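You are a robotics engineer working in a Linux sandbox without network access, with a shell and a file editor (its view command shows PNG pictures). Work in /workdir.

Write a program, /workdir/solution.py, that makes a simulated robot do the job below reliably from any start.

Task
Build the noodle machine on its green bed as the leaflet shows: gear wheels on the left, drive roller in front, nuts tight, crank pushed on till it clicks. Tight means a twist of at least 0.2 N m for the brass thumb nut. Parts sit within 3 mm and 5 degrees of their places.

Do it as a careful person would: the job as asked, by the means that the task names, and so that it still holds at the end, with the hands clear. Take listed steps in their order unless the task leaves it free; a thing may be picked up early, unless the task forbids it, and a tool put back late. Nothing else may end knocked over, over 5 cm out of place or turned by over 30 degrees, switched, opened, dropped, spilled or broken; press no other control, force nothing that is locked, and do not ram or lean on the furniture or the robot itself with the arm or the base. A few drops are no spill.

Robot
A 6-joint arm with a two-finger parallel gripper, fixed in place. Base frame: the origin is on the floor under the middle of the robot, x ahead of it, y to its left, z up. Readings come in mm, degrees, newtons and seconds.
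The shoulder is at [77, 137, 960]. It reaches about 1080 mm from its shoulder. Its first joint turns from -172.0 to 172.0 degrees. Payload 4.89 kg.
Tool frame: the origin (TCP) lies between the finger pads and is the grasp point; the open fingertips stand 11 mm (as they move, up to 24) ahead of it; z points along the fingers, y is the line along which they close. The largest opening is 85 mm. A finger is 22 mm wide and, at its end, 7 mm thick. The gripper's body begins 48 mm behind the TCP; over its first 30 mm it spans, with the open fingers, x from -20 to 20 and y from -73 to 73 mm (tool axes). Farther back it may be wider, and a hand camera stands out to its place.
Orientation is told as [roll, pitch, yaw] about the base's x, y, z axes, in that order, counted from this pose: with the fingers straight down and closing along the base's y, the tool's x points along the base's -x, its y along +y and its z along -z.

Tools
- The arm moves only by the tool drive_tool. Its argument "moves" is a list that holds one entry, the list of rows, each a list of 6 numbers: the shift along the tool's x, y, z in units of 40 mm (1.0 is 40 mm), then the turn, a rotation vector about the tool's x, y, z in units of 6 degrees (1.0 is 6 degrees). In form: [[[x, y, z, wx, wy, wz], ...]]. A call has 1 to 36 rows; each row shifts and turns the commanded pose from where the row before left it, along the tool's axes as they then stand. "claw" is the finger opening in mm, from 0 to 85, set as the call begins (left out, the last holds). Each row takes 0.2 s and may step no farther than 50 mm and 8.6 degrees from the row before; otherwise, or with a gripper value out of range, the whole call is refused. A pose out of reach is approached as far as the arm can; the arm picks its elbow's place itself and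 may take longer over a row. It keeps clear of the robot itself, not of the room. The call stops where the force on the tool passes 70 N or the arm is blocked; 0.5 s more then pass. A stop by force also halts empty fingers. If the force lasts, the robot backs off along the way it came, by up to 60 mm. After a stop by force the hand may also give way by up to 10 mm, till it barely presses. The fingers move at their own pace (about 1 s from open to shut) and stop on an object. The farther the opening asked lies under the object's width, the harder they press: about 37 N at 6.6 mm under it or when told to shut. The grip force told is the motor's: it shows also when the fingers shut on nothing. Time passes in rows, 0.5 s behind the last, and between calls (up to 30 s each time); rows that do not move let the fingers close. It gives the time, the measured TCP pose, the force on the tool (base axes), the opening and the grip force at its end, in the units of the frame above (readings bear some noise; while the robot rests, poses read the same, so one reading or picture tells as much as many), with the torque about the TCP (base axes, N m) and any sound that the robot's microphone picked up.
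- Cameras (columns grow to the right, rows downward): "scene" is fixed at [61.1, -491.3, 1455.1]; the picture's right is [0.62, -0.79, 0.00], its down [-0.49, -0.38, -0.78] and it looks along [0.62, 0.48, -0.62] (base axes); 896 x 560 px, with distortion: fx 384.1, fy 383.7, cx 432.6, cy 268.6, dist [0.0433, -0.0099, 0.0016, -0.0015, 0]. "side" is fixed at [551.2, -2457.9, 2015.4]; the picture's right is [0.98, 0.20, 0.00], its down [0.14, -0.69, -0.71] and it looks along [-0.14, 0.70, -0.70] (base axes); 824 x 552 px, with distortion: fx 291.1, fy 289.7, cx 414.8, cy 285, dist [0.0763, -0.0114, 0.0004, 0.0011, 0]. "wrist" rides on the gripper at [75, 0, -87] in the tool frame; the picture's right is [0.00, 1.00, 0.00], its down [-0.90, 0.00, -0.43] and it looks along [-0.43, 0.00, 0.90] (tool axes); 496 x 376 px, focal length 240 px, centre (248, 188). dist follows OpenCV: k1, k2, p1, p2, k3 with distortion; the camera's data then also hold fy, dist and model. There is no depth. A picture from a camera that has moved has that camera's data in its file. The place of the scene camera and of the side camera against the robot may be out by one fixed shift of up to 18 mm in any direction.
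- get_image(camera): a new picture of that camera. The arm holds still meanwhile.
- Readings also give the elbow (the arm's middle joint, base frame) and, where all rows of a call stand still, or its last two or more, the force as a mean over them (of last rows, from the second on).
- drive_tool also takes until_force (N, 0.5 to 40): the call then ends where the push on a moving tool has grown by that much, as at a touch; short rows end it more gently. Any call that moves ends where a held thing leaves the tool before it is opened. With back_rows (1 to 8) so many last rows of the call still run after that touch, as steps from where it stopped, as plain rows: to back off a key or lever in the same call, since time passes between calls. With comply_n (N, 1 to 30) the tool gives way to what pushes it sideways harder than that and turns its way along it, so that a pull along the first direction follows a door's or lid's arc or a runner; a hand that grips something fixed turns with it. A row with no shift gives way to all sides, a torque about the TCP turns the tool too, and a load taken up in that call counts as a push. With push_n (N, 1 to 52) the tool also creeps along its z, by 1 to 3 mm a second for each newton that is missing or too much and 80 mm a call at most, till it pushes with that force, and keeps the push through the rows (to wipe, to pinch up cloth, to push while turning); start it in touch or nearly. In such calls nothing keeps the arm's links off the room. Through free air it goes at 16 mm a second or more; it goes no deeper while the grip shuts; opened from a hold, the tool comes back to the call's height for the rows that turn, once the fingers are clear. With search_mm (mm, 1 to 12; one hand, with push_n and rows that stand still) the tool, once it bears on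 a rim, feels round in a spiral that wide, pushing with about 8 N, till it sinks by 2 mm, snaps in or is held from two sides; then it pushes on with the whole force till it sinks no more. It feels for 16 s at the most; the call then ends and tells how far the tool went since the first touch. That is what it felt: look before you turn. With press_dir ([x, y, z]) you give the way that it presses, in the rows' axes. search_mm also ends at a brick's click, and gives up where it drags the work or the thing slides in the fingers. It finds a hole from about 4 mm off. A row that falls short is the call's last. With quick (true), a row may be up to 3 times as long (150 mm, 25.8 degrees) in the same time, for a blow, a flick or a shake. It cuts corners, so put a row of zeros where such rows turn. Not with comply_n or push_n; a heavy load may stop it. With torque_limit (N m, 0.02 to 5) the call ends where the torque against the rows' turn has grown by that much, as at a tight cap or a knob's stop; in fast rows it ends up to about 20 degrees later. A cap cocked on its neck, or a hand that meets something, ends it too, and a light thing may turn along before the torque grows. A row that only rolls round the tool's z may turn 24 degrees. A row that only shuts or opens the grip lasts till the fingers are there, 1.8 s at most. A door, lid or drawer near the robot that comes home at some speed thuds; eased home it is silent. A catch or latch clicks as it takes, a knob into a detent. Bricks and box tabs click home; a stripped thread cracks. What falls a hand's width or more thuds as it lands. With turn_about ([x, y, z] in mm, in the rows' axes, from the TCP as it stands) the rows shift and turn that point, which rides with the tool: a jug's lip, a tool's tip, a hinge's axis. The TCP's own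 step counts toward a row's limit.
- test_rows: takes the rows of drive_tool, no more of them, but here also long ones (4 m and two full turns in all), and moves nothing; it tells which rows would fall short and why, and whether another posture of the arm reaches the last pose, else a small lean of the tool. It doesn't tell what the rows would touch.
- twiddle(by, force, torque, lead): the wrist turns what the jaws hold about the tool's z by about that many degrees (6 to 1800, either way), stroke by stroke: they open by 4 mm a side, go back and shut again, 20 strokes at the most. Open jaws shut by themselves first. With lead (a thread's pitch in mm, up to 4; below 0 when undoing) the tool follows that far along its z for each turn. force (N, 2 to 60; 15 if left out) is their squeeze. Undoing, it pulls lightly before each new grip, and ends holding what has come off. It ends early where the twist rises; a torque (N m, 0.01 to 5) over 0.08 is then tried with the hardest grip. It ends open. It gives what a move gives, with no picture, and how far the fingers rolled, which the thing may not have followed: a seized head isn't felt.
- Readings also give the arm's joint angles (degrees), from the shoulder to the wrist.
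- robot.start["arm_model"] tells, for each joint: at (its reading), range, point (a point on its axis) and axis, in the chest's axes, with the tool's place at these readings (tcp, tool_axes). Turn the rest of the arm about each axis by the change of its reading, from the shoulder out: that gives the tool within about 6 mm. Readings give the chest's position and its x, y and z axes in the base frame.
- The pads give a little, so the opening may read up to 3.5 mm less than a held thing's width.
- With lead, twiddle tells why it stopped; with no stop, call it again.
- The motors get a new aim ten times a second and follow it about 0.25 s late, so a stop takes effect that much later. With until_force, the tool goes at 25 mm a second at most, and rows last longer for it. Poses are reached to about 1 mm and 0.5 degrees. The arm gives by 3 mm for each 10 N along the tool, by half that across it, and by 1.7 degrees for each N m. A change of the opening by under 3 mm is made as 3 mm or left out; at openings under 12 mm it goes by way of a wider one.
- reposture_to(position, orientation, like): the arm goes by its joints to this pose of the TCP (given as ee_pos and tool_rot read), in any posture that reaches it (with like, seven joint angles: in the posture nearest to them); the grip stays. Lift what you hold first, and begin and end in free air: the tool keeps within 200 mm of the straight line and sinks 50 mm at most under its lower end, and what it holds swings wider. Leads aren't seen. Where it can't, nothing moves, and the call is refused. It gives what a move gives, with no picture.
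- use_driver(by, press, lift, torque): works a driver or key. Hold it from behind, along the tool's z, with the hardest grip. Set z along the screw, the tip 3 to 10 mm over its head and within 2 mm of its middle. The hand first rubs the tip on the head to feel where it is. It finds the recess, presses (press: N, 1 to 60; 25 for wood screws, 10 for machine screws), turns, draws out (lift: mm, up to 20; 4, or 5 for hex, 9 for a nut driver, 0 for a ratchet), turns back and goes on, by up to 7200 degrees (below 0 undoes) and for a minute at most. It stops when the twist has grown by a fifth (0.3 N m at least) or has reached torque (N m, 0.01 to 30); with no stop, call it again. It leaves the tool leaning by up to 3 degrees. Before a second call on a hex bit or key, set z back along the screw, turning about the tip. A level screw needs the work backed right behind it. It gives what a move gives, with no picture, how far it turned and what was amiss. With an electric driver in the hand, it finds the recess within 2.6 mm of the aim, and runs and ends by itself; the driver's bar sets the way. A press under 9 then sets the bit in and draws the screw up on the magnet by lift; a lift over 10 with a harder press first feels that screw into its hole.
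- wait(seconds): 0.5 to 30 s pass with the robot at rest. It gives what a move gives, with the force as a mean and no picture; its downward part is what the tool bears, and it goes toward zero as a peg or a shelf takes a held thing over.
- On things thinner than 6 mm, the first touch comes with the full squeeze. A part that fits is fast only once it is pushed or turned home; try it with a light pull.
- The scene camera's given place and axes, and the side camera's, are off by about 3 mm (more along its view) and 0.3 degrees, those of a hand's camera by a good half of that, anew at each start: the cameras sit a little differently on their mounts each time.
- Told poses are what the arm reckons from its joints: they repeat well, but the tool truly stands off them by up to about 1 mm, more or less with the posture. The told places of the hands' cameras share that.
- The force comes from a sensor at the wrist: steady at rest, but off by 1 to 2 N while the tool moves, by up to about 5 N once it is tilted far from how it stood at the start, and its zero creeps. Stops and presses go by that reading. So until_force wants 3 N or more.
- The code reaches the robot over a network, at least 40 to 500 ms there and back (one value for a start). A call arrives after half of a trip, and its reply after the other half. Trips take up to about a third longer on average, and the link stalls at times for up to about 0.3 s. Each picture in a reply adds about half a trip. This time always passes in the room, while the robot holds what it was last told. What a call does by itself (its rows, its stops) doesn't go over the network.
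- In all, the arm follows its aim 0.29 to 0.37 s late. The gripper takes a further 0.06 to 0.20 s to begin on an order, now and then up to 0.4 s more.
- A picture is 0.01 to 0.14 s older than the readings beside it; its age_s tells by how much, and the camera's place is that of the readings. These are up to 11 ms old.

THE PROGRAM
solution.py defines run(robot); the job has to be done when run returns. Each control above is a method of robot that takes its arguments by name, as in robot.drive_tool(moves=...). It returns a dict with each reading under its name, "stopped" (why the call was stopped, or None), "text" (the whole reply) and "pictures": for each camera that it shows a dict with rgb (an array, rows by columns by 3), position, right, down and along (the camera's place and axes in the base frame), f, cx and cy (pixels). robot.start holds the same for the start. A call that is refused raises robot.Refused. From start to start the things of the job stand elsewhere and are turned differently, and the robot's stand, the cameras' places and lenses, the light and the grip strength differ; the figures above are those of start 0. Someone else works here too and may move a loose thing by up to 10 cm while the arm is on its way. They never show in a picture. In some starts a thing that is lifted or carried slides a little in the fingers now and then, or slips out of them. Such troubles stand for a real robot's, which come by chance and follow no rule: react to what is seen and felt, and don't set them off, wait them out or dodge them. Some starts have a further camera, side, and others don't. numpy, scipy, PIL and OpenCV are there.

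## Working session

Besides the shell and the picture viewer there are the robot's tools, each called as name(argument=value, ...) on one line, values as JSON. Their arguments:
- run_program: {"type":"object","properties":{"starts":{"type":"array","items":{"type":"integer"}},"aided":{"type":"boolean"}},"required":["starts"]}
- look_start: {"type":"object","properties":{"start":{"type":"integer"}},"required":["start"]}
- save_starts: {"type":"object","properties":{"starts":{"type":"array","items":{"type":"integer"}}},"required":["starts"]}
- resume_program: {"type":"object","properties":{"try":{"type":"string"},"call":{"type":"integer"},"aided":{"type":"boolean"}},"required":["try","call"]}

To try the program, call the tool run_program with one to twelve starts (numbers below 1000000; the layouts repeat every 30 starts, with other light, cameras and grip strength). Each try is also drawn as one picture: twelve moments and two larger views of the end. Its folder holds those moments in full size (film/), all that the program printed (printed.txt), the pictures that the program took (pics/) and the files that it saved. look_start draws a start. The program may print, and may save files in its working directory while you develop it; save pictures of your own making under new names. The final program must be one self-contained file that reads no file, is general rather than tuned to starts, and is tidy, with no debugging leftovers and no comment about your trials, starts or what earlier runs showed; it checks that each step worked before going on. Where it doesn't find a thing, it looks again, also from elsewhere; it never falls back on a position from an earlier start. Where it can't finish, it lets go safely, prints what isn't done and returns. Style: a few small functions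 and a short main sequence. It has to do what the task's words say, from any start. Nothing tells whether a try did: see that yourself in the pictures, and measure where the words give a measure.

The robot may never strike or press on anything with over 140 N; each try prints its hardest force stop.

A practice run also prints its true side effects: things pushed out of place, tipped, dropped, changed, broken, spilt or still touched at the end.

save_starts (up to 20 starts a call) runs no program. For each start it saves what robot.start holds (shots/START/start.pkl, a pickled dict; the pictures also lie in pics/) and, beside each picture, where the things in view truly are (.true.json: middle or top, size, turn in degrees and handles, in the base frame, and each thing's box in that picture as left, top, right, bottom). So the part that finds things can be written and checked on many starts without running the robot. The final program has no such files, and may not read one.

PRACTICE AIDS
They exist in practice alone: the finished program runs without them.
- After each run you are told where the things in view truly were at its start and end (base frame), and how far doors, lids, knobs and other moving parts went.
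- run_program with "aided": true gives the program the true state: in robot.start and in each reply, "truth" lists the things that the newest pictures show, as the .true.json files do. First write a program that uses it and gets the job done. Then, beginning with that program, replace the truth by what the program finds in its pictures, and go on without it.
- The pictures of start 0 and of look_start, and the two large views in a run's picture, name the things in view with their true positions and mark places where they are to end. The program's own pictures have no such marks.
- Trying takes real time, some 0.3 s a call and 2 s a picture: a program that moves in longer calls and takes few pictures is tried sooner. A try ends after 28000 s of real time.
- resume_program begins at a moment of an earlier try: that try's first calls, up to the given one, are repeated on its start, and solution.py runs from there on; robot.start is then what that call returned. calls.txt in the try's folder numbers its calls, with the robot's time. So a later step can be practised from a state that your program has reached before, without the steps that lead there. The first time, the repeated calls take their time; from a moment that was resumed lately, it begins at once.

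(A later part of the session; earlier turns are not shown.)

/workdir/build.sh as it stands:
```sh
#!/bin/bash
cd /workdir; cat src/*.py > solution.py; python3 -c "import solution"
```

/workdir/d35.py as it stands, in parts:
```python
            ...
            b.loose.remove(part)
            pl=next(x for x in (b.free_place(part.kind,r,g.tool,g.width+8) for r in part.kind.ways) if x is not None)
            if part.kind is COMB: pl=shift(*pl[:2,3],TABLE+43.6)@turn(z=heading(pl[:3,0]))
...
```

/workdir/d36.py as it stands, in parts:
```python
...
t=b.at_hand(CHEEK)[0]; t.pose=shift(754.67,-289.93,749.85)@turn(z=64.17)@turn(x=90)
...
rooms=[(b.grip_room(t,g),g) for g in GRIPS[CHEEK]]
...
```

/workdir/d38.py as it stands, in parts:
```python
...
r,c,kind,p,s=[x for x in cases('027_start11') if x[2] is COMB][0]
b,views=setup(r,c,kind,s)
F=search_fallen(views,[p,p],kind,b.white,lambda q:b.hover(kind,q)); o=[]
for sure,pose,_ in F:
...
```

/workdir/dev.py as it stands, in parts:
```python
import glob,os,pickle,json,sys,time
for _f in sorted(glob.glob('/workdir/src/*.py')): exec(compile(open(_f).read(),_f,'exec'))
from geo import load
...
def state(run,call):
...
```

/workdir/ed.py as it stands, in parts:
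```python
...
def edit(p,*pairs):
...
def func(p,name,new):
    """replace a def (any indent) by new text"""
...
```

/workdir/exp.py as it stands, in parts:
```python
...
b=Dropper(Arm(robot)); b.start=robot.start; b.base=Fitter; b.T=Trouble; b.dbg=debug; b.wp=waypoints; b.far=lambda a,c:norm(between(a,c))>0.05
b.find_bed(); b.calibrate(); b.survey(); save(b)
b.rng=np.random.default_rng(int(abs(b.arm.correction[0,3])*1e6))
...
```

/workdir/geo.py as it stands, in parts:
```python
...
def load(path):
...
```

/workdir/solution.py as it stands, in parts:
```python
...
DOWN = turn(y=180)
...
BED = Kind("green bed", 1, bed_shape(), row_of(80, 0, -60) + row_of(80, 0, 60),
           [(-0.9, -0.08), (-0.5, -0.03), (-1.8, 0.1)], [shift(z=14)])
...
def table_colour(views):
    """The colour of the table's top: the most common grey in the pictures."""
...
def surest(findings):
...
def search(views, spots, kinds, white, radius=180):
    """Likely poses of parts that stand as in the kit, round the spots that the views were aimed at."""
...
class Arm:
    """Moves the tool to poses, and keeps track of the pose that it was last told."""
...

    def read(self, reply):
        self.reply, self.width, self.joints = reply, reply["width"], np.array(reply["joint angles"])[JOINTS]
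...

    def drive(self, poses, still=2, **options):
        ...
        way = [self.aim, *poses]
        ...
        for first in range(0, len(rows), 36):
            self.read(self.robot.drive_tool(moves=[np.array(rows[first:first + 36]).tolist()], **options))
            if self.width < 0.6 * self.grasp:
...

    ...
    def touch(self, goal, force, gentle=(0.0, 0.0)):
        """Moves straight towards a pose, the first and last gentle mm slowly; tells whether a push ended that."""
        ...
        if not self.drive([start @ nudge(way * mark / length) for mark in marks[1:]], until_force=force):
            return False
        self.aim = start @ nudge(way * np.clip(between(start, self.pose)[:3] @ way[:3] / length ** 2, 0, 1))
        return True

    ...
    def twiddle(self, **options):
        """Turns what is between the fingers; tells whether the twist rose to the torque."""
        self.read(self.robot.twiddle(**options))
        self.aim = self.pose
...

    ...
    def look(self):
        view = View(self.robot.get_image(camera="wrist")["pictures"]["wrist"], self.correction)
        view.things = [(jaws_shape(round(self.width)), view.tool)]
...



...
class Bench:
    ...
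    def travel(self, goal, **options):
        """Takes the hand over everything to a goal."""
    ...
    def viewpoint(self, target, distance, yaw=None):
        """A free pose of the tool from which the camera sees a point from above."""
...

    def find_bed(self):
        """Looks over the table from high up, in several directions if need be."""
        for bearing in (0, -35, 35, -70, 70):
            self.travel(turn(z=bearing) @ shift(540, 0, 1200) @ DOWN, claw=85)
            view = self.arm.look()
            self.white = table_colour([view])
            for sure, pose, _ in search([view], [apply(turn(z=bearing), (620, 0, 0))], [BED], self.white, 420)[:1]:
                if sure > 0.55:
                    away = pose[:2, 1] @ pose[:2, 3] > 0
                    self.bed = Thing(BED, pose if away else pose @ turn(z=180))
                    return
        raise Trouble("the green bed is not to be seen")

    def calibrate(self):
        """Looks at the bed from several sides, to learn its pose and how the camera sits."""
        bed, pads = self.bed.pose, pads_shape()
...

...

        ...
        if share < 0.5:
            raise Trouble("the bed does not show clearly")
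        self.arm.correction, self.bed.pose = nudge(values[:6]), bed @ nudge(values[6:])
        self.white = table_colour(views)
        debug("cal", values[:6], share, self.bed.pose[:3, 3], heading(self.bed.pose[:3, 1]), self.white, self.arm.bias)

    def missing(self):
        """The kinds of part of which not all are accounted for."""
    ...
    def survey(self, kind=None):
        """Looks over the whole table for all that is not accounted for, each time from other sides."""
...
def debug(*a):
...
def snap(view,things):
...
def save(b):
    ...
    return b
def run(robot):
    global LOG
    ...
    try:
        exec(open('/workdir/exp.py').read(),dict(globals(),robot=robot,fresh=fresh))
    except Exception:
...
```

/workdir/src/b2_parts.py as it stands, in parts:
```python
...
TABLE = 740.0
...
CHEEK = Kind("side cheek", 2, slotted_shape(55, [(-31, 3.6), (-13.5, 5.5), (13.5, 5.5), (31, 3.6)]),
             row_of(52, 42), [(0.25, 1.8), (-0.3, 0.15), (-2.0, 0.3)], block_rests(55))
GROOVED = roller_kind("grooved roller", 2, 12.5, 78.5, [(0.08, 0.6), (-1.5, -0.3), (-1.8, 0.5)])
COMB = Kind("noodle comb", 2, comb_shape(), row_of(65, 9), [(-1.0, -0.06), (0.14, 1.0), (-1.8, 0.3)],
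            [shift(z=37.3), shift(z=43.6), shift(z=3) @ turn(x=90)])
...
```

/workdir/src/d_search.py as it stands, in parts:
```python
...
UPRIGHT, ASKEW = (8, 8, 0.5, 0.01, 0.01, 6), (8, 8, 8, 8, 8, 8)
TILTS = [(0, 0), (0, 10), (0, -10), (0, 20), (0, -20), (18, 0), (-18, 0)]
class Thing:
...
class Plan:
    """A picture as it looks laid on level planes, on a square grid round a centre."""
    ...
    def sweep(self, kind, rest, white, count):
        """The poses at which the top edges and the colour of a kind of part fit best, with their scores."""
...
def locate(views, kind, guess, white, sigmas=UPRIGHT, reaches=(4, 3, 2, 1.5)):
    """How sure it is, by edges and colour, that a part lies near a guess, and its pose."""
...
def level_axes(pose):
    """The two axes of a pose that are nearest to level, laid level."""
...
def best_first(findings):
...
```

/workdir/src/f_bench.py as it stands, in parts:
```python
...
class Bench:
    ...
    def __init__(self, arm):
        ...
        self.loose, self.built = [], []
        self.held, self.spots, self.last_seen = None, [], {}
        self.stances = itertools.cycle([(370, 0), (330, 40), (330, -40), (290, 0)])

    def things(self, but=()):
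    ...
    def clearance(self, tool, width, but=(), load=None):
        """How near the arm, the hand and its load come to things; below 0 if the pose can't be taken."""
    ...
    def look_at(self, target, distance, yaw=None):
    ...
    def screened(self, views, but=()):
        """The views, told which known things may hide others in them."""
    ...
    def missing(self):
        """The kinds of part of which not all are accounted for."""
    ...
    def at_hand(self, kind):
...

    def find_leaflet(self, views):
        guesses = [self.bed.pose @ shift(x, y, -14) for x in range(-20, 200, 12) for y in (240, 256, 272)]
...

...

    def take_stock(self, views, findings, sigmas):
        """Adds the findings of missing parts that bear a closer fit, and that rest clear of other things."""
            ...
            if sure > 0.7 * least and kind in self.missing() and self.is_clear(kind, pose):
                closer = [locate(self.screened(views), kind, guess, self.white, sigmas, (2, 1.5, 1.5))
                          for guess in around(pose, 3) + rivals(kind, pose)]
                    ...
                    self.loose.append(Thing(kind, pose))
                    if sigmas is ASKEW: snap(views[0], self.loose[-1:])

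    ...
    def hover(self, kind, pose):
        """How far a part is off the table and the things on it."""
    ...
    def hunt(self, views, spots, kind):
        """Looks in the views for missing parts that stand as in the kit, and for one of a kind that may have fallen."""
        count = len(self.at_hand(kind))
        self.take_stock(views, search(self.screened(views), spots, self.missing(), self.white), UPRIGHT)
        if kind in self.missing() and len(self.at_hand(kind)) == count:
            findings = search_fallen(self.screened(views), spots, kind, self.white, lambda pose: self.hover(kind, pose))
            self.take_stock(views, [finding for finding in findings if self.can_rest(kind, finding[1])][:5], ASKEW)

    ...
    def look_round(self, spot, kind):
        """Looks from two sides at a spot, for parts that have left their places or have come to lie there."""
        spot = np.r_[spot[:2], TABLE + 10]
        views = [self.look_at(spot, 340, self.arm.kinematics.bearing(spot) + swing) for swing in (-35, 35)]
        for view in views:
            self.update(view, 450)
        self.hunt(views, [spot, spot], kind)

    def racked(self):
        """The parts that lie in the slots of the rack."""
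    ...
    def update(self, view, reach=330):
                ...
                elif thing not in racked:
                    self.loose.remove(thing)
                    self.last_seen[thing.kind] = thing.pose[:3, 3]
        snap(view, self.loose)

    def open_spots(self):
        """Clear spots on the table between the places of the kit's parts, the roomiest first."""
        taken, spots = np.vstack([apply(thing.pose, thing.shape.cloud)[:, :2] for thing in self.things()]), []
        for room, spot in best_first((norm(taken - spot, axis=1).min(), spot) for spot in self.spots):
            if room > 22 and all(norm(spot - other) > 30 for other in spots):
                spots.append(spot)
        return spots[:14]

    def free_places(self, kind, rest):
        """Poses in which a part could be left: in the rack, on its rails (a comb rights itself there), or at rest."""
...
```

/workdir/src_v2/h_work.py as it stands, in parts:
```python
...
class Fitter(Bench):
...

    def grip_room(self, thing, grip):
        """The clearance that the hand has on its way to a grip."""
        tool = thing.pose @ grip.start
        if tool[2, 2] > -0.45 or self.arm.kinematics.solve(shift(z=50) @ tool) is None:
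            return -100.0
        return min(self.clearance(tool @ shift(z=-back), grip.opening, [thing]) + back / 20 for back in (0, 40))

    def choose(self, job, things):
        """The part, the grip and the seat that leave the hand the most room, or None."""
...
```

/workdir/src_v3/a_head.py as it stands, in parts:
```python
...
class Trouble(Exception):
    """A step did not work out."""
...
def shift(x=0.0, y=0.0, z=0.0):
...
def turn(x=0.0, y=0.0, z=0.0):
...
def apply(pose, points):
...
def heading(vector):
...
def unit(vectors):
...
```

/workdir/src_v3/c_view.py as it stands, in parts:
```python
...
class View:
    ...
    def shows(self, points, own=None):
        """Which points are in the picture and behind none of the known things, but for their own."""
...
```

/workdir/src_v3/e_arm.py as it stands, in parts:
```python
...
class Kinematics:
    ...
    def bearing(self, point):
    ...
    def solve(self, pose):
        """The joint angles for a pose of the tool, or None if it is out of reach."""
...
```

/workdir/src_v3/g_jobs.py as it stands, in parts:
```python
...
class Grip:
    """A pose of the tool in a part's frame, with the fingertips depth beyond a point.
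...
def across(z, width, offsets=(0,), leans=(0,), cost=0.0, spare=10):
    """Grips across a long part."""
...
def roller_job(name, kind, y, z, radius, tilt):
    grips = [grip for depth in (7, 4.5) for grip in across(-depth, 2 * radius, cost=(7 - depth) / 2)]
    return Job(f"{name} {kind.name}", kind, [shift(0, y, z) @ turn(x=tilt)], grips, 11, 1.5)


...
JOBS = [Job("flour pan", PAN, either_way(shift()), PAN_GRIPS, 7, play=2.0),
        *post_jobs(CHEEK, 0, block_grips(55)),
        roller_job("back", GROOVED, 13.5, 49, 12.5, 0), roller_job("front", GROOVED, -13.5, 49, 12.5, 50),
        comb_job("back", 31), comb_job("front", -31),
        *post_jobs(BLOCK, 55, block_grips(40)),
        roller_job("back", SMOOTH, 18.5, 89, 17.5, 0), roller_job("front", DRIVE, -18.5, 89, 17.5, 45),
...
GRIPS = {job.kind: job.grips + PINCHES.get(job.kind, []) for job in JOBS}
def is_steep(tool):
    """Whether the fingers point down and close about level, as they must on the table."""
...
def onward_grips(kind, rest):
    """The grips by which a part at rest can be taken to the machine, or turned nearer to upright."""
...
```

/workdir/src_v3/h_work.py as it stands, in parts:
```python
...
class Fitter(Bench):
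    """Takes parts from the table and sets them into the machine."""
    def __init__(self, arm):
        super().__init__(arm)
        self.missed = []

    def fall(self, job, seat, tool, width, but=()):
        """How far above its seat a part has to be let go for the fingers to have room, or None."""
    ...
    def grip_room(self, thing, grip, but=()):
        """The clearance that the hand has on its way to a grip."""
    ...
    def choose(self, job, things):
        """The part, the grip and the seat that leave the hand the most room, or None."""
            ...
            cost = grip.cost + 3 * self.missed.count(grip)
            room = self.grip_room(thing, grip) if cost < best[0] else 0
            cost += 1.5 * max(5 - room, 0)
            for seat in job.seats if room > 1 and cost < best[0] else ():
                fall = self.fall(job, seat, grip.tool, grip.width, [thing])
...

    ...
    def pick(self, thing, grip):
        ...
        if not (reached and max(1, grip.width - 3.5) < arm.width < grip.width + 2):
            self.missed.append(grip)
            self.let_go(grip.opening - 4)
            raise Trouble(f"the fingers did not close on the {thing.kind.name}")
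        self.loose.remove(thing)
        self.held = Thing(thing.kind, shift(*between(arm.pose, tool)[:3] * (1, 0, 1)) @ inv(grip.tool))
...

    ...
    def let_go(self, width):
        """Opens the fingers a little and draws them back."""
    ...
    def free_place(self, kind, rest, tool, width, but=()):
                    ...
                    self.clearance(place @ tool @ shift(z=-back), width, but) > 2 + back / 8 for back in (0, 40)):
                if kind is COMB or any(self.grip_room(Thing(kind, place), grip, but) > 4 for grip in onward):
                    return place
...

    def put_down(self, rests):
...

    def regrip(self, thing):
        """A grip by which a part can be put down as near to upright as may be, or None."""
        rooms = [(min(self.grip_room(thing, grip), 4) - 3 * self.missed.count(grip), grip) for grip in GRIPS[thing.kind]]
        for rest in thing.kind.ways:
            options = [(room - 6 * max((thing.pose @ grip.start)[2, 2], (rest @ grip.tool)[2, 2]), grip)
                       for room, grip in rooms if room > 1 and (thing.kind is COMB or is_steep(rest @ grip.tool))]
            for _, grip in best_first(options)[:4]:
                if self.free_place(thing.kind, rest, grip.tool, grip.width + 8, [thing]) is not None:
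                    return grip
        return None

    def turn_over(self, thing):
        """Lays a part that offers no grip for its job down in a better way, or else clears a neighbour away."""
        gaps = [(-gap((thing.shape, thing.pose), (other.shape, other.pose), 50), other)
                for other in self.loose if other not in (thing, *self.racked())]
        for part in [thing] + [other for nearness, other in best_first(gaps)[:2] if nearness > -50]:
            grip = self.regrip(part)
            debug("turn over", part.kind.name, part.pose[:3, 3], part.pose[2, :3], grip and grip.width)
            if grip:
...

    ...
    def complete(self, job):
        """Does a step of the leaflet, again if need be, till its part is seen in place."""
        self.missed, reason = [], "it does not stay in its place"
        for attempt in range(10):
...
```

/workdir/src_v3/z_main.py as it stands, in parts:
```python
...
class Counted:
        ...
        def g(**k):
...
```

```bash
cd /workdir && cat > e2.py <<'E'
from ed import *
func('d_','search_fallen','''
def lies_plain(kind, pose):
    """Whether a part lies on the table in one of its rests."""
    return any(norm((pose[2] - way[2] - (0, 0, 0, TABLE)) / (1, 1, 1, 60)) < 0.03 for way in kind.ways)


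def search_fallen(views, spots, kind, white, hover):
    """Likely poses of a part that may lie any way, plain ones first; hover(pose) is its distance from a support."""
    guesses, findings = [], []
    for view, spot in zip(views, spots):
        plan = Plan(view, spot, 200)
        guesses += [(score, pose, view) for lift, rest in itertools.product(range(0, 111, 22), kind.rests)
                    for score, pose in plan.sweep(kind, shift(z=lift) @ rest, white, kind.count + 2)
                    if view.shows(apply(pose, kind.spots)).mean() > 0.5 and hover(pose) < 15]
    for _, pose, _ in guesses:
        if lies_plain(kind, pose):
            sure, pose = locate(views, kind, pose, white)
            findings.append((sure + 0.05, pose, kind))
    for _, pose, view in best_first(guesses)[:14]:
        middle, (u, v) = apply(pose, kind.shape.middle), level_axes(pose)
        for nearer, (roll, pitch) in itertools.product((-11, 0, 11), TILTS):
            place = middle + nearer * unit(view.pose[:3, 3] - middle)
            guess = shift(*place) @ turn(*roll * u + pitch * v) @ shift(*-middle) @ pose
            if abs(hover(guess)) < 9:
                sure, guess = locate(views, kind, guess, white, ASKEW, (6, 4, 2, 1.5))
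                findings.append((sure - abs(roll) / 500, guess, kind))
    return best_first(findings)
''')
edit('f_','def take_stock(self, views, findings, sigmas):','def take_stock(self, views, findings):',
'''                closer = [locate(self.screened(views), kind, guess''','''                sigmas = UPRIGHT if lies_plain(kind, pose) else ASKEW
                closer = [locate(self.screened(views), kind, guess''',
'self.missing(), self.white), UPRIGHT)','self.missing(), self.white))',
'finding[1])][:5], ASKEW)','finding[1])][:5])',
'if sigmas is ASKEW: snap','if self.spots: snap',
'''        """Looks from two sides at a spot, for parts that have left their places or have come to lie there."""
        spot = np.r_[spot[:2], TABLE + 10]
        views = [self.look_at(spot, 340, self.arm.kinematics.bearing(spot) + swing) for swing in (-35, 35)]
''','''        """Looks from three sides at a spot, for parts that have left their places or have come to lie there."""
        spot, (distance, swing) = np.r_[spot[:2], TABLE + 10], next(self.stances)
        views = [self.look_at(spot, distance, self.arm.kinematics.bearing(spot) + swing / 2 + side)
                 for side in (-60, 0, 60)]
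''',
'self.hunt(views, [spot, spot], kind)','self.hunt(views, [spot] * 3, kind)',
'''        taken, spots = np.vstack([apply(thing.pose, thing.shape.cloud)[:, :2] for thing in self.things()]), []
''','''        taken = np.vstack([apply(thing.pose, thing.shape.cloud)[:, :2] for thing in self.things() + self.shunned])
        spots = []
''',
'''all(norm(spot - other) > 30 for other in spots):
                spots.append(spot)
        return spots[:14]''','''all(norm(spot - other) > 20 for other in spots):
                spots.append(spot)
        return spots[:30]''',
'self.held, self.spots, self.last_seen = None, [], {}','self.held, self.spots, self.shunned, self.last_seen = None, [], [], {}')
edit('g_','''    grips = [grip for depth in (7, 4.5) for grip in across(-depth, 2 * radius, cost=(7 - depth) / 2)]
''','''    grips = [Grip((x, 0, 0), 2 * radius, yaw, cost=(7 - depth) / 2 + abs(x) / 4 + abs(roll) / 6, depth=depth, tilt=roll)
             for depth, x, yaw, roll in itertools.product((7, 4.5), (0, -30, 30), (0, 180), (0, -18, 18, -34, 34))]
''')
edit('h_','self.grip_room(Thing(kind, place), grip, but) > 4 for','self.grip_room(Thing(kind, place), grip, but) > 2.5 for',
'''            grip = self.regrip(part)
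''','''            self.shunned = [] if part is thing else [part]
            grip = self.regrip(part)
''',
'''            self.missed.append(grip)
''','''            self.missed.append(grip)
            if thing not in self.racked():
                self.forget(thing)
''',
'''        self.loose.remove(thing)
        self.last_seen[thing.kind] = thing.pose[:3, 3]
''','''        self.forget(thing)
''')
edit('f_','''                    self.loose.remove(thing)
                    self.last_seen[thing.kind] = thing.pose[:3, 3]
''','''                    self.forget(thing)
''','''    def find_leaflet(self, views):''','''    def forget(self, thing):
        self.loose.remove(thing)
        self.last_seen[thing.kind] = thing.pose[:3, 3]

    def find_leaflet(self, views):''')
E
python3 e2.py && ./build.sh && python3 d36.py | tail -7 | cut -c1-200 && python3 d38.py | head -4 && cat > d39.py <<'E'
from dev import *
import dev; dev.debug=lambda *a:None
b=state('027_start7',148); t=b.at_hand(GROOVED)[0]
t.pose=shift(792.56,113.05,787.13)@turn(z=-139.33)@turn(y=-19)
print(t.pose[2,:3]); job=JOBS[4]
print([(round(b.grip_room(t,g)),round(g.cost,1)) for g in job.grips]); print(b.choose(job,[t]))
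E
python3 d39.py
```

```text
[array([ 878.31, -181.83]), array([ 827.79, -203.28]), array([ 799.81, -181.86]), array([ 542.3 , -288.24]), array([1002.89,  -63.68]), array([ 860.15, -219.42]), array([ 530.9 , -305.03]), array([ 77
[0. 1. 0.] [ 0. -0. -1.] False
[0. 1. 0.] [-0.11 -0.23 -0.97] False
[0. 1. 0.] [-0.22 -0.45 -0.87] False
[0. 1. 0.] [ 0.  0. -1.] False
[0. 1. 0.] [-0.22 -0.45 -0.87] False
[0. 1. 0.] [-0.11 -0.23 -0.97] False
0.86 [360.36 433.37 743.01] [-0.  1.  0.] 0.1 True
0.82 [361.04 430.06 755.53] [ 0.1   0.99 -0.09] 3.1 True
0.8 [363.41 427.02 761.17] [ 0.17  0.98 -0.09] 3.4 True
0.8 [360.66 427.81 768.99] [ 0.07  0.99 -0.11] 5.1 True
[0.33 0.   0.95]
[(-12, 0.0), (-12, 0.0), (-11, 1.2), (-11, 1.2), (-13, 6.0), (-10, 6.0), (-10, 6.0), (-13, 6.0), (-12, 7.2), (-7, 7.2), (-7, 7.2), (-12, 7.2), (-10, 7.5), (-10, 7.5), (-9, 7.5), (-9, 7.5), (-9, 8.8), (-9, 8.8), (-7, 8.8), (-7, 8.8), (-98, 11.3), (-4, 11.3), (-4, 11.3), (-98, 11.3), (-98, 12.6), (-1, 12.6), (-1, 12.6), (-98, 12.6), (-16, 13.5), (-10, 13.5), (-10, 13.5), (-16, 13.5), (-11, 13.5), (-3, 13.5), (-3, 13.5), (-11, 13.5), (-16, 14.8), (-8, 14.8), (-8, 14.8), (-16, 14.8), (-10, 14.8), (0, 14.8), (0, 14.8), (-10, 14.8), (-100, 18.8), (-6, 18.8), (-6, 18.8), (-100, 18.8), (-10, 18.8), (-4, 18.8), (-4, 18.8), (-10, 18.8), (-100, 20.1), (-4, 20.1), (-4, 20.1), (-100, 20.1), (-11, 20.1), (-2, 20.1), (-2, 20.1), (-11, 20.1)]
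None
```

```bash
cd /workdir && cat >> d36.py <<'E'
rest=CHEEK.ways[4]; b.loose.remove(t); on=onward_grips(CHEEK,rest); print(len(on),[(rest@g.tool)[:3,2] for g in on])
P=list(b.free_places(CHEEK,rest)); print(len(P))
for pl in P: print(pl[:2,3],round(heading(pl[:3,0])),[round(b.grip_room(Thing(CHEEK,pl),g)) for g in on],round(b.clearance(pl@rooms[0][1].tool,63)))
E
python3 d36.py | tail -n +29 | cut -c1-200 | head -50; grep "^\[9[0-9]\]" runs/027_start9/log.txt | cut -c1-150 | head; python3 m.py 027_start9 2 0.6 "s127_03[45].jpg"
```

```text
[0. 1. 0.] [-0.22 -0.45 -0.87] False
[0. 1. 0.] [-0.11 -0.23 -0.97] False
4 [array([ 0.71, -0.  , -0.71]), array([-0.71, -0.  , -0.71]), array([ 0.71,  0.  , -0.71]), array([-0.71,  0.  , -0.71])]
44
[ 827.79 -175.78] 0 [-48, -100, -48, -100] -100
[ 814.04 -179.47] 30 [8, -100, 8, -100] -100
[ 803.97 -189.53] 60 [8, -15, 8, 8] -100
[ 800.29 -203.28] 90 [-5, -24, -18, -24] -100
[ 803.97 -217.03] 120 [-100, -48, -100, -48] -100
[ 814.04 -227.1 ] 150 [-100, -36, -100, -100] -100
[ 827.79 -230.78] 180 [-100, -48, -100, -48] -100
[ 841.54 -227.1 ] -150 [-100, 8, -100, 8] -206
[ 851.6  -217.03] -120 [8, 8, -15, 8] -206
[ 855.29 -203.28] -90 [-24, -18, -24, -5] -206
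[ 851.6  -189.53] -60 [-48, -100, -48, -100] -100
[ 841.54 -179.47] -30 [-100, -100, -36, -100] -100
[ 788.46 -219.23] 0 [-7, -100, -7, -100] -100
[ 774.71 -222.91] 30 [8, -100, -10, -100] -100
[ 764.64 -232.98] 60 [8, -15, -7, -15] -100
[ 760.96 -246.73] 90 [-8, -39, -21, -39] -100
[ 764.64 -260.48] 120 [-100, -44, -100, -44] -100
[ 774.71 -270.55] 150 [-100, -57, -100, -100] -100
[ 788.46 -274.23] 180 [-100, -7, -100, -7] -100
[ 802.21 -270.55] -150 [-100, -10, -100, 8] -206
[ 812.27 -260.48] -120 [-15, -7, -15, 8] -206
[ 815.96 -246.73] -90 [-39, -21, -39, -8] -206
[ 812.27 -232.98] -60 [-44, -100, -44, -100] -100
[ 802.21 -222.91] -30 [-100, -100, -57, -100] -100
[ 742.43 -242.94] 0 [6, -100, -7, -100] -100
[ 728.68 -246.62] 30 [0, 8, -7, 8] -100
[ 718.62 -256.69] 60 [0, -20, -2, -20] -100
[ 742.43 -297.94] 180 [-100, -7, -100, 6] -100
[ 756.18 -294.25] -150 [8, -7, 8, 0] -206
[ 766.25 -284.19] -120 [-20, -2, -20, 0] -206
[ 719.33 -258.08] 0 [-7, -100, -7, -100] -100
[ 719.33 -313.08] 180 [-100, -7, -100, -7] -100
[ 757.64 -205.04] 30 [6, -98, -6, -98] -100
[ 747.57 -215.11] 60 [8, -28, -13, -28] -100
[ 785.14 -252.67] -150 [-98, -6, -98, 6] -206
[ 795.21 -242.61] -120 [-28, -13, -28, 8] -206
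[ 864.56 -158.01] 30 [-15, -100, -15, -100] -100
[ 854.49 -168.08] 60 [-1, -98, -1, -98] -100
[ 892.06 -205.64] -150 [-100, -15, -100, -15] -206
[ 902.12 -195.58] -120 [-98, -1, -98, -1] -206
[ 823.3  -210.74] 30 [8, -100, 8, -100] -100
[ 850.8  -258.37] -150 [-100, 8, -100, 8] -206
[979.07 -49.93] 60 [-10, -100, -10, -100] -100
[1026.71  -77.43] -120 [-100, -10, -100, -10] -206
[91] fall 0.0 [-0.25  0.45  0.07  0.14  0.15  0.13]
[92] lowered 2.13 [-0.85  0.83  2.3 ] False
[96] machine 0.68 [ 0.18 -0.17  0.03 -0.    0.   -0.04]
[96] inspect left side cheek 0.9 0.27 [-0.63 -0.5  -0.17  0.22  0.04  0.06]
[96] SAVED
[96] ===== right side cheek
[96] turn over side cheek [ 814.79 -179.44  749.04] [ 0.    1.   -0.02] 55
[98] rack 0.71 [-0.57 -0.23 -0.27 -0.   -0.   -0.04]
[98]   see side cheek 0.91 [-0.28  0.08 -0.38 -0.  ]
```

View /workdir/v/a.png

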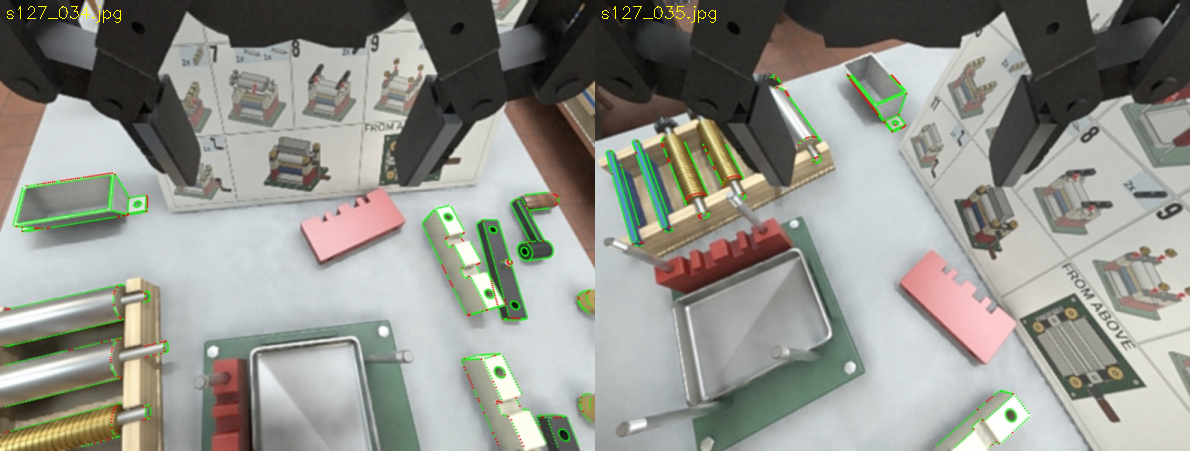

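```bash
cd /workdir && cat > e3.py <<'E'
from ed import *
func('h_','free_place','''
    def free_place(self, kind, rest, tool, width):
        """A place at which a part that is held in some way can be left at rest, and taken on from; or None."""
        onward = onward_grips(kind, rest)
        for place in self.free_places(kind, rest) if kind is COMB or is_steep(rest @ tool) else ():
            if (place @ tool)[2, 2] < -0.6 and all(
                    self.clearance(place @ tool @ shift(z=-back), width) > 2 + back / 8 for back in (0, 40)):
                if kind is COMB or any(self.grip_room(Thing(kind, place), grip) > 3 for grip in onward):
                    return place
        return None
''')
func('h_','grip_room','''
    def grip_room(self, thing, grip):
        """The clearance that the hand has on its way to a grip."""
        tool = thing.pose @ grip.start
        if tool[2, 2] > -0.45 or self.arm.kinematics.solve(shift(z=50) @ tool) is None:
            return -100.0
        return min(self.clearance(tool @ shift(z=-back), grip.opening, [thing]) + back / 20 for back in (0, 40))
''')
func('h_','regrip','''
    def regrip(self, thing):
        """A grip by which a part can be put down as near to upright as may be, or None."""
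        rooms = [(min(self.grip_room(thing, grip), 4), grip) for grip in GRIPS[thing.kind]]
        cleared = copy.copy(self)
        cleared.loose = [other for other in self.loose if other is not thing]
        for rest in thing.kind.ways:
            options = [(room - 3 * self.missed.count(grip)
                        - 6 * max((thing.pose @ grip.start)[2, 2], (rest @ grip.tool)[2, 2]), grip) for room, grip in rooms
                       if room > self.least_room and (thing.kind is COMB or is_steep(rest @ grip.tool))]
            for _, grip in best_first(options)[:4]:
                if cleared.free_place(thing.kind, rest, grip.tool, grip.width + 8) is not None:
                    return grip
        return None
''')
edit('h_','''        self.missed = []

''','''        self.missed, self.least_room = [], 1

''','''            room = self.grip_room(thing, grip) if cost < best[0] else 0
''','''            room = self.grip_room(thing, grip) if cost < best[0] else -100
''','if room > 1 and cost < best[0] else ()','if room > self.least_room and cost < best[0] else ()',
'''        self.forget(thing)
        raise Trouble(f"there is no free''','''        self.forget(thing)
        self.least_room = max(self.least_room - 2.5, -4)
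        raise Trouble(f"there is no free''',
'''self.missed, reason = [], "it does''','''self.missed, self.least_room, reason = [], 1, "it does''')
E
python3 e3.py && ./build.sh && cat > d36.py <<'E'
from dev import *
import dev; dev.debug=lambda *a:None
b=state('027_start9',96); b.spots=[(a.pose[:2,3]+c.pose[:2,3])/2 for a,c in itertools.combinations_with_replacement(state('027_start9',24).loose,2)]
t=b.at_hand(CHEEK)[0]; t.pose=shift(754.67,-289.93,749.85)@turn(z=64.17)@turn(x=90)
g=b.regrip(t); print(g and (t.pose@g.tool)[:3,2])
E
python3 d36.py; sed -i 's/g.width+8)/g.width+8)/' d35.py; timeout 560 python3 d35.py 2>&1 | cut -c1-200
```

```text
[ 0. -0. -1.]
2 side cheek [-1.  0.  0.] 1 ['[-1  0  0]', '[0 0 1]', 'OK']
2 side cheek [0. 1. 0.] 2 ['[-1  0  0]', '[0 0 1]', 'OK']
2 side cheek [ 0.  0. -1.] 1 ['[-1  0  0]', '[0 0 1]', 'OK']
1 side cheek [-1.  0.  0.] 1 ['[0 0 1]', 'OK']
1 side cheek [0. 1. 0.] 3 ['[0 1 0]', '[1 0 0]', '[0 0 1]', 'OK']
1 side cheek [ 0.  0. -1.] 2 ['[ 0  0 -1]', '[1 0 0]', '[0 0 1]', 'OK']
3 bearing block [-1.  0.  0.] 1 ['[-1  0  0]', 'OK']
3 bearing block [0. 1. 0.] 1 ['[0 1 0]', '[-1  0  0]', '[0 0 1]', 'OK']
3 bearing block [ 0.  0. -1.] 1 ['[1 0 0]', 'OK']
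5 bearing block [-1.  0.  0.] 0 ['[0 0 1]', 'OK']
5 bearing block [0. 1. 0.] 1 ['[1 0 0]', 'OK']
5 bearing block [ 0.  0. -1.] 1 ['[ 0  0 -1]', '[-1  0  0]', 'OK']
4 top bar [-1.  0.  0.] 2 ['OK']
4 top bar [0. 1. 0.] 10 ['[-1  0  0]', '[0 0 1]', 'OK']
6 brass thumb nut [0. 1. 0.] 1 ['[0 0 1]', 'OK']
6 brass thumb nut [ 0.  0. -1.] 3 ['[0 1 0]', '[0 0 1]', 'OK']
7 brass thumb nut [0. 1. 0.] 3 ['[0 1 0]', '[0 0 1]', 'OK']
7 brass thumb nut [ 0.  0. -1.] 3 ['[0 1 0]', '[0 0 1]', 'OK']
8 noodle comb [0. 0. 1.] 1 ['OK']
8 noodle comb [0. 1. 0.] 2 ['[0 0 1]', 'OK']
9 dough hopper [0. 1. 0.] 0 ['OK']
9 dough hopper [ 0.  0. -1.] 0 ['STUCK']
10 crank [ 0.  0. -1.] 3 ['OK']
11 short smooth roller [0. 0. 1.] 0 ['OK']
```

```bash
cd /workdir && grep -H "TROUBLE" runs/02[0-5]_*/log.txt runs/01[2-9]_*/log.txt 2>/dev/null | cut -c6-140 | head -60; python3 - <<'E'
import json
t=json.load(open('shots/0/pics/000_scene.true.json'))
print([ (x['name']) for x in t['things']]); print([x for x in t['things'] if 'rack' in x['name'] or 'bed' in x['name']])
E
grep -h "\] rack " runs/025_*/log.txt | awk '{print $3}' | sort -n | head -20 | tr '\n' ' '
```

```text
023_start1/log.txt:[224] TROUBLE right top bar the fingers did not close on the top bar [359.19 336.47 811.98] 30.4
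023_start1/log.txt:[232] TROUBLE right top bar the fingers did not close on the top bar [359.43 346.89 811.96] 30.7
023_start1/log.txt:[240] TROUBLE right top bar the fingers did not close on the top bar [359.37 336.95 811.7 ] 30.4
023_start1/log.txt:[248] TROUBLE right top bar the fingers did not close on the top bar [359.65 336.56 811.93] 30.0
023_start1/log.txt:[256] TROUBLE right top bar the fingers did not close on the top bar [359.04 337.02 811.74] 30.4
023_start1/log.txt:[264] TROUBLE right top bar the fingers did not close on the top bar [359.08 336.63 811.85] 30.0
023_start3/log.txt:[390] TROUBLE dough hopper the dough hopper is not in the fingers [1104.52 -163.7   797.11] 2.8
023_start4/log.txt:[299] TROUBLE front right thumb nut the front right thumb nut does not screw down [418.06 154.46 928.21] 38.7
023_start4/log.txt:[305] TROUBLE front right thumb nut a part has slipped out of the fingers [417.96 154.23 904.45] 0.0
023_start4/log.txt:[355] TROUBLE front right thumb nut the brass thumb nut does not go in [423.3  155.94 904.99] 25.6
025_start21/log.txt:[443] TROUBLE crank the fingers did not close on the crank [ 477.53 -609.03  807.31] 18.0
025_start22/log.txt:[36] TROUBLE flour pan the flour pan has slid too far in the fingers [538.   -27.35 802.28] 3.1
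025_start22/log.txt:[239] TROUBLE left top bar the fingers did not close on the top bar [ 478.22 -311.76  816.89] 30.7
025_start31/log.txt:[89] TROUBLE left side cheek the side cheek does not go in [466.37 386.14 941.11] 20.1
025_start31/log.txt:[142] TROUBLE left side cheek the side cheek does not go in [464.54 386.08 941.62] 20.1
025_start31/log.txt:[196] TROUBLE left side cheek the side cheek does not go in [461.25 386.9  944.38] 20.1
025_start31/log.txt:[253] TROUBLE left side cheek the side cheek does not go in [466.39 386.24 941.51] 20.1
025_start31/log.txt:[306] TROUBLE left side cheek the side cheek does not go in [463.67 387.68 941.93] 20.1
025_start31/log.txt:[361] TROUBLE left side cheek the side cheek does not go in [465.04 386.03 939.75] 20.1
025_start31/log.txt:[415] TROUBLE left side cheek the side cheek does not go in [465.09 387.74 942.97] 20.1
025_start31/log.txt:[472] TROUBLE left side cheek the side cheek does not go in [465.66 387.54 942.25] 20.1
025_start34/log.txt:[31] TROUBLE flour pan the fingers did not close on the flour pan [634.41 147.67 815.16] 16.1
025_start34/log.txt:[67] TROUBLE flour pan the flour pan has slid too far in the fingers [533.18 217.58 799.87] 2.8
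025_start34/log.txt:[85] TROUBLE flour pan a part has slipped out of the fingers [480.28 241.28 926.96] 0.0
025_start34/log.txt:[169] TROUBLE flour pan the flour pan does not go in [395.6  218.97 806.04] 3.1
['flour pan', 'side cheek', 'bearing block', 'top bar', 'side cheek', 'bearing block', 'top bar', 'noodle comb', 'noodle comb', 'grooved roller', 'grooved roller', 'long drive roller', 'short smooth roller', 'dough hopper', 'brass thumb nut', 'brass thumb nut']
[]
[0.13 [0.13 [0.13 [0.14 [0.15 [0.15 [0.16 [0.16 [0.16 [0.23 0.6 0.61 0.64 0.65 0.66 0.66 0.66 0.66 0.66 0.66 
```

```bash
cd /workdir && cat > e4.py <<'E'
from ed import *
edit('h_','''            if thing not in self.racked():
                self.forget(thing)
''','''            self.forget(thing)
''',
'''self.missed, self.least_room, reason = [], 1, "it does not stay in its place"
        for attempt in range(10):''','''self.missed, self.shunned, self.least_room = [], [], 1
        reason = f"the {job.name} does not stay in its place"
        for attempt in range(12):''')
edit('e_','''    def read(self, reply):''','''    def call(self, control, **arguments):
        try:
            return getattr(self.robot, control)(**arguments)
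        except self.robot.Refused as refusal:
            raise Trouble(f"a call was refused ({refusal})") from refusal

    def read(self, reply):''',
'self.robot.drive_tool(moves=','self.call("drive_tool", moves=',
'self.robot.twiddle(**options)','self.call("twiddle", **options)',
'self.robot.get_image(camera="wrist")','self.call("get_image", camera="wrist")')
func('f_','find_bed','''
    def find_bed(self):
        """Looks over the table from high up, in several directions if need be, and then closely at the bed."""
        for bearing in (0, -35, 35, -70, 70):
            self.travel(turn(z=bearing) @ shift(540, 0, 1200) @ DOWN, claw=85)
            view = self.arm.look()
            self.white = table_colour([view])
            sure, pose, *_ = surest(search([view], [apply(turn(z=bearing), (620, 0, 0))], [BED], self.white, 420))
            if sure > 0.55:
                self.bed = Thing(BED, pose if pose[:2, 1] @ pose[:2, 3] > 0 else pose @ turn(z=180))
                if self.calibrate():
                    return
        raise Trouble("the green bed is not to be seen")
''')
edit('f_','''        """Looks at the bed from several sides, to learn its pose and how the camera sits."""''',
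'''        """Looks at the bed from several sides, to learn its pose and how the camera sits; tells whether it did."""''',
'''            raise Trouble("the bed does not show clearly")
''','''            return False
''','''self.white, self.arm.bias)
''','''self.white, self.arm.bias)
        return True
''')
s=open('src/h_work.py').read().rstrip('\n')+'''

    def withdraw(self):
        """Puts down what the hand still holds, and takes the open hand up and out of the way."""
        with contextlib.suppress(Trouble):
            if self.arm.grasp:
                self.put_down(self.held.kind.ways)
        with contextlib.suppress(Trouble):
            if self.arm.grasp:
                self.arm.touch(shift(z=TABLE - self.arm.aim[2, 3]) @ self.arm.aim, 4)
                self.let_go(self.arm.width)
            self.held = None
            if self.bed:
                self.travel(self.viewpoint(self.bed.pose[:3, 3], 400), claw=85)


def run(robot):
    fitter, jobs = Fitter(Arm(robot)), list(JOBS)
    try:
        fitter.find_bed()
        fitter.survey()
        while jobs:
            fitter.complete(jobs[0])
            del jobs[0]
    except Trouble as trouble:
        print(f"Stopped, as {trouble}. Not done: {', '.join(job.name for job in jobs)}.")
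    fitter.withdraw()
'''
open('src/h_work.py','w').write(s)
edit('z_','def run(robot):','plain_run=run\ndef run(robot):')
E
python3 e4.py && sed -i 's/b.find_bed(); b.calibrate();/b.find_bed();/' exp_*.py && ./build.sh && cat > final.py <<'E'
# builds the final solution.py: all sources but z_main, without debug and snap calls
import ast,glob,re,sys
src=''.join(open(f).read() for f in sorted(glob.glob('/workdir/src/*.py')) if 'z_main' not in f)
isdbg=lambda n:isinstance(n,ast.Expr) and isinstance(n.value,ast.Call) and getattr(n.value.func,'id','') in('debug','snap')
kill=set()
for n in ast.walk(ast.parse(src)):
    if isdbg(n) or isinstance(n,ast.If) and not n.orelse and all(map(isdbg,n.body)): kill|=set(range(n.lineno,n.end_lineno+1))
out='\n'.join(l for i,l in enumerate(src.split('\n'),1) if i not in kill)
out=re.sub(r'\n+(# -{20})',r'\n\n\n\1',out).rstrip('\n')+'\n'
assert 'debug' not in out and 'snap(' not in out
compile(out,'x','exec'); open(sys.argv[1] if sys.argv[1:] else '/workdir/solution.py','w').write(out)
print(len(out.split('\n')),'lines; long:',[i for i,l in enumerate(out.split('\n'),1) if len(l)>120])
E
python3 final.py /tmp/fin.py; python3 -m pyflakes /tmp/fin.py 2>&1 | head; cat > exp_full.py <<'E'
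class Logged(Fitter):
    def complete(b,job):
        if job is b.first: b.save(b)
        b.dbg('=====',job.name); b.base.complete(b,job); b.save(b)
b=Logged(Arm(robot)); b.start=robot.start; b.base=Fitter; b.dbg=debug; b.save=save; b.first=JOBS[0]
b.find_bed(); b.survey()
try:
    for job in JOBS: b.complete(job)
    debug('ALL DONE'); print('ALL DONE')
finally: b.withdraw()
E
```

```text
1648 lines; long: [1361, 1562]
python3.13: No module named pyflakes
```

```bash
cd /workdir && python3 - <<'E'
from ed import *
edit('z_',"exec(open('/workdir/exp.py').read(),","exec(EXP,")
E
cat > build.sh <<'E'
#!/bin/bash
cd /workdir; cat src/*.py > solution.py; python3 -c "print('\nEXP='+repr(open('exp.py').read()))" >> solution.py; python3 -c "import solution"
E
cp exp_full.py exp.py && ./build.sh && tail -c 700 solution.py; cat st.sh; sed -n '1361p;1562p' /tmp/fin.py
```

```text
'arm_model' in robot.start and robot.start.get('t',0)<0.1; robot=Counted(robot); t0=time.time()
    try:
        exec(EXP,dict(globals(),robot=robot,fresh=fresh))
    except Exception:
        traceback.print_exc(file=LOG); print(traceback.format_exc()[-300:])
    print('real',round(time.time()-t0))

EXP="class Logged(Fitter):\n    def complete(b,job):\n        if job is b.first: b.save(b)\n        b.dbg('=====',job.name); b.base.complete(b,job); b.save(b)\nb=Logged(Arm(robot)); b.start=robot.start; b.base=Fitter; b.dbg=debug; b.save=save; b.first=JOBS[0]\nb.find_bed(); b.survey()\ntry:\n    for job in JOBS: b.complete(job)\n    debug('ALL DONE'); print('ALL DONE')\nfinally: b.withdraw()\n"
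#!/bin/bash
# summary of runs
for d in /workdir/runs/$1_*; do echo "## $(basename $d) jobs=$(grep -c ===== $d/log.txt) $(tail -1 $d/log.txt | cut -c1-140)"; grep -a 'TROUBLE\|searched\|pushed\|NOTE' $d/log.txt | cut -c1-170; done
        slips = [view.tool @ pads @ shift(x, 0, z) @ turn(y=swing) @ inv(pads) @ self.held.pose for x, z, swing in SLIPS]
                        - 6 * max((thing.pose @ grip.start)[2, 2], (rest @ grip.tool)[2, 2]), grip) for room, grip in rooms
```

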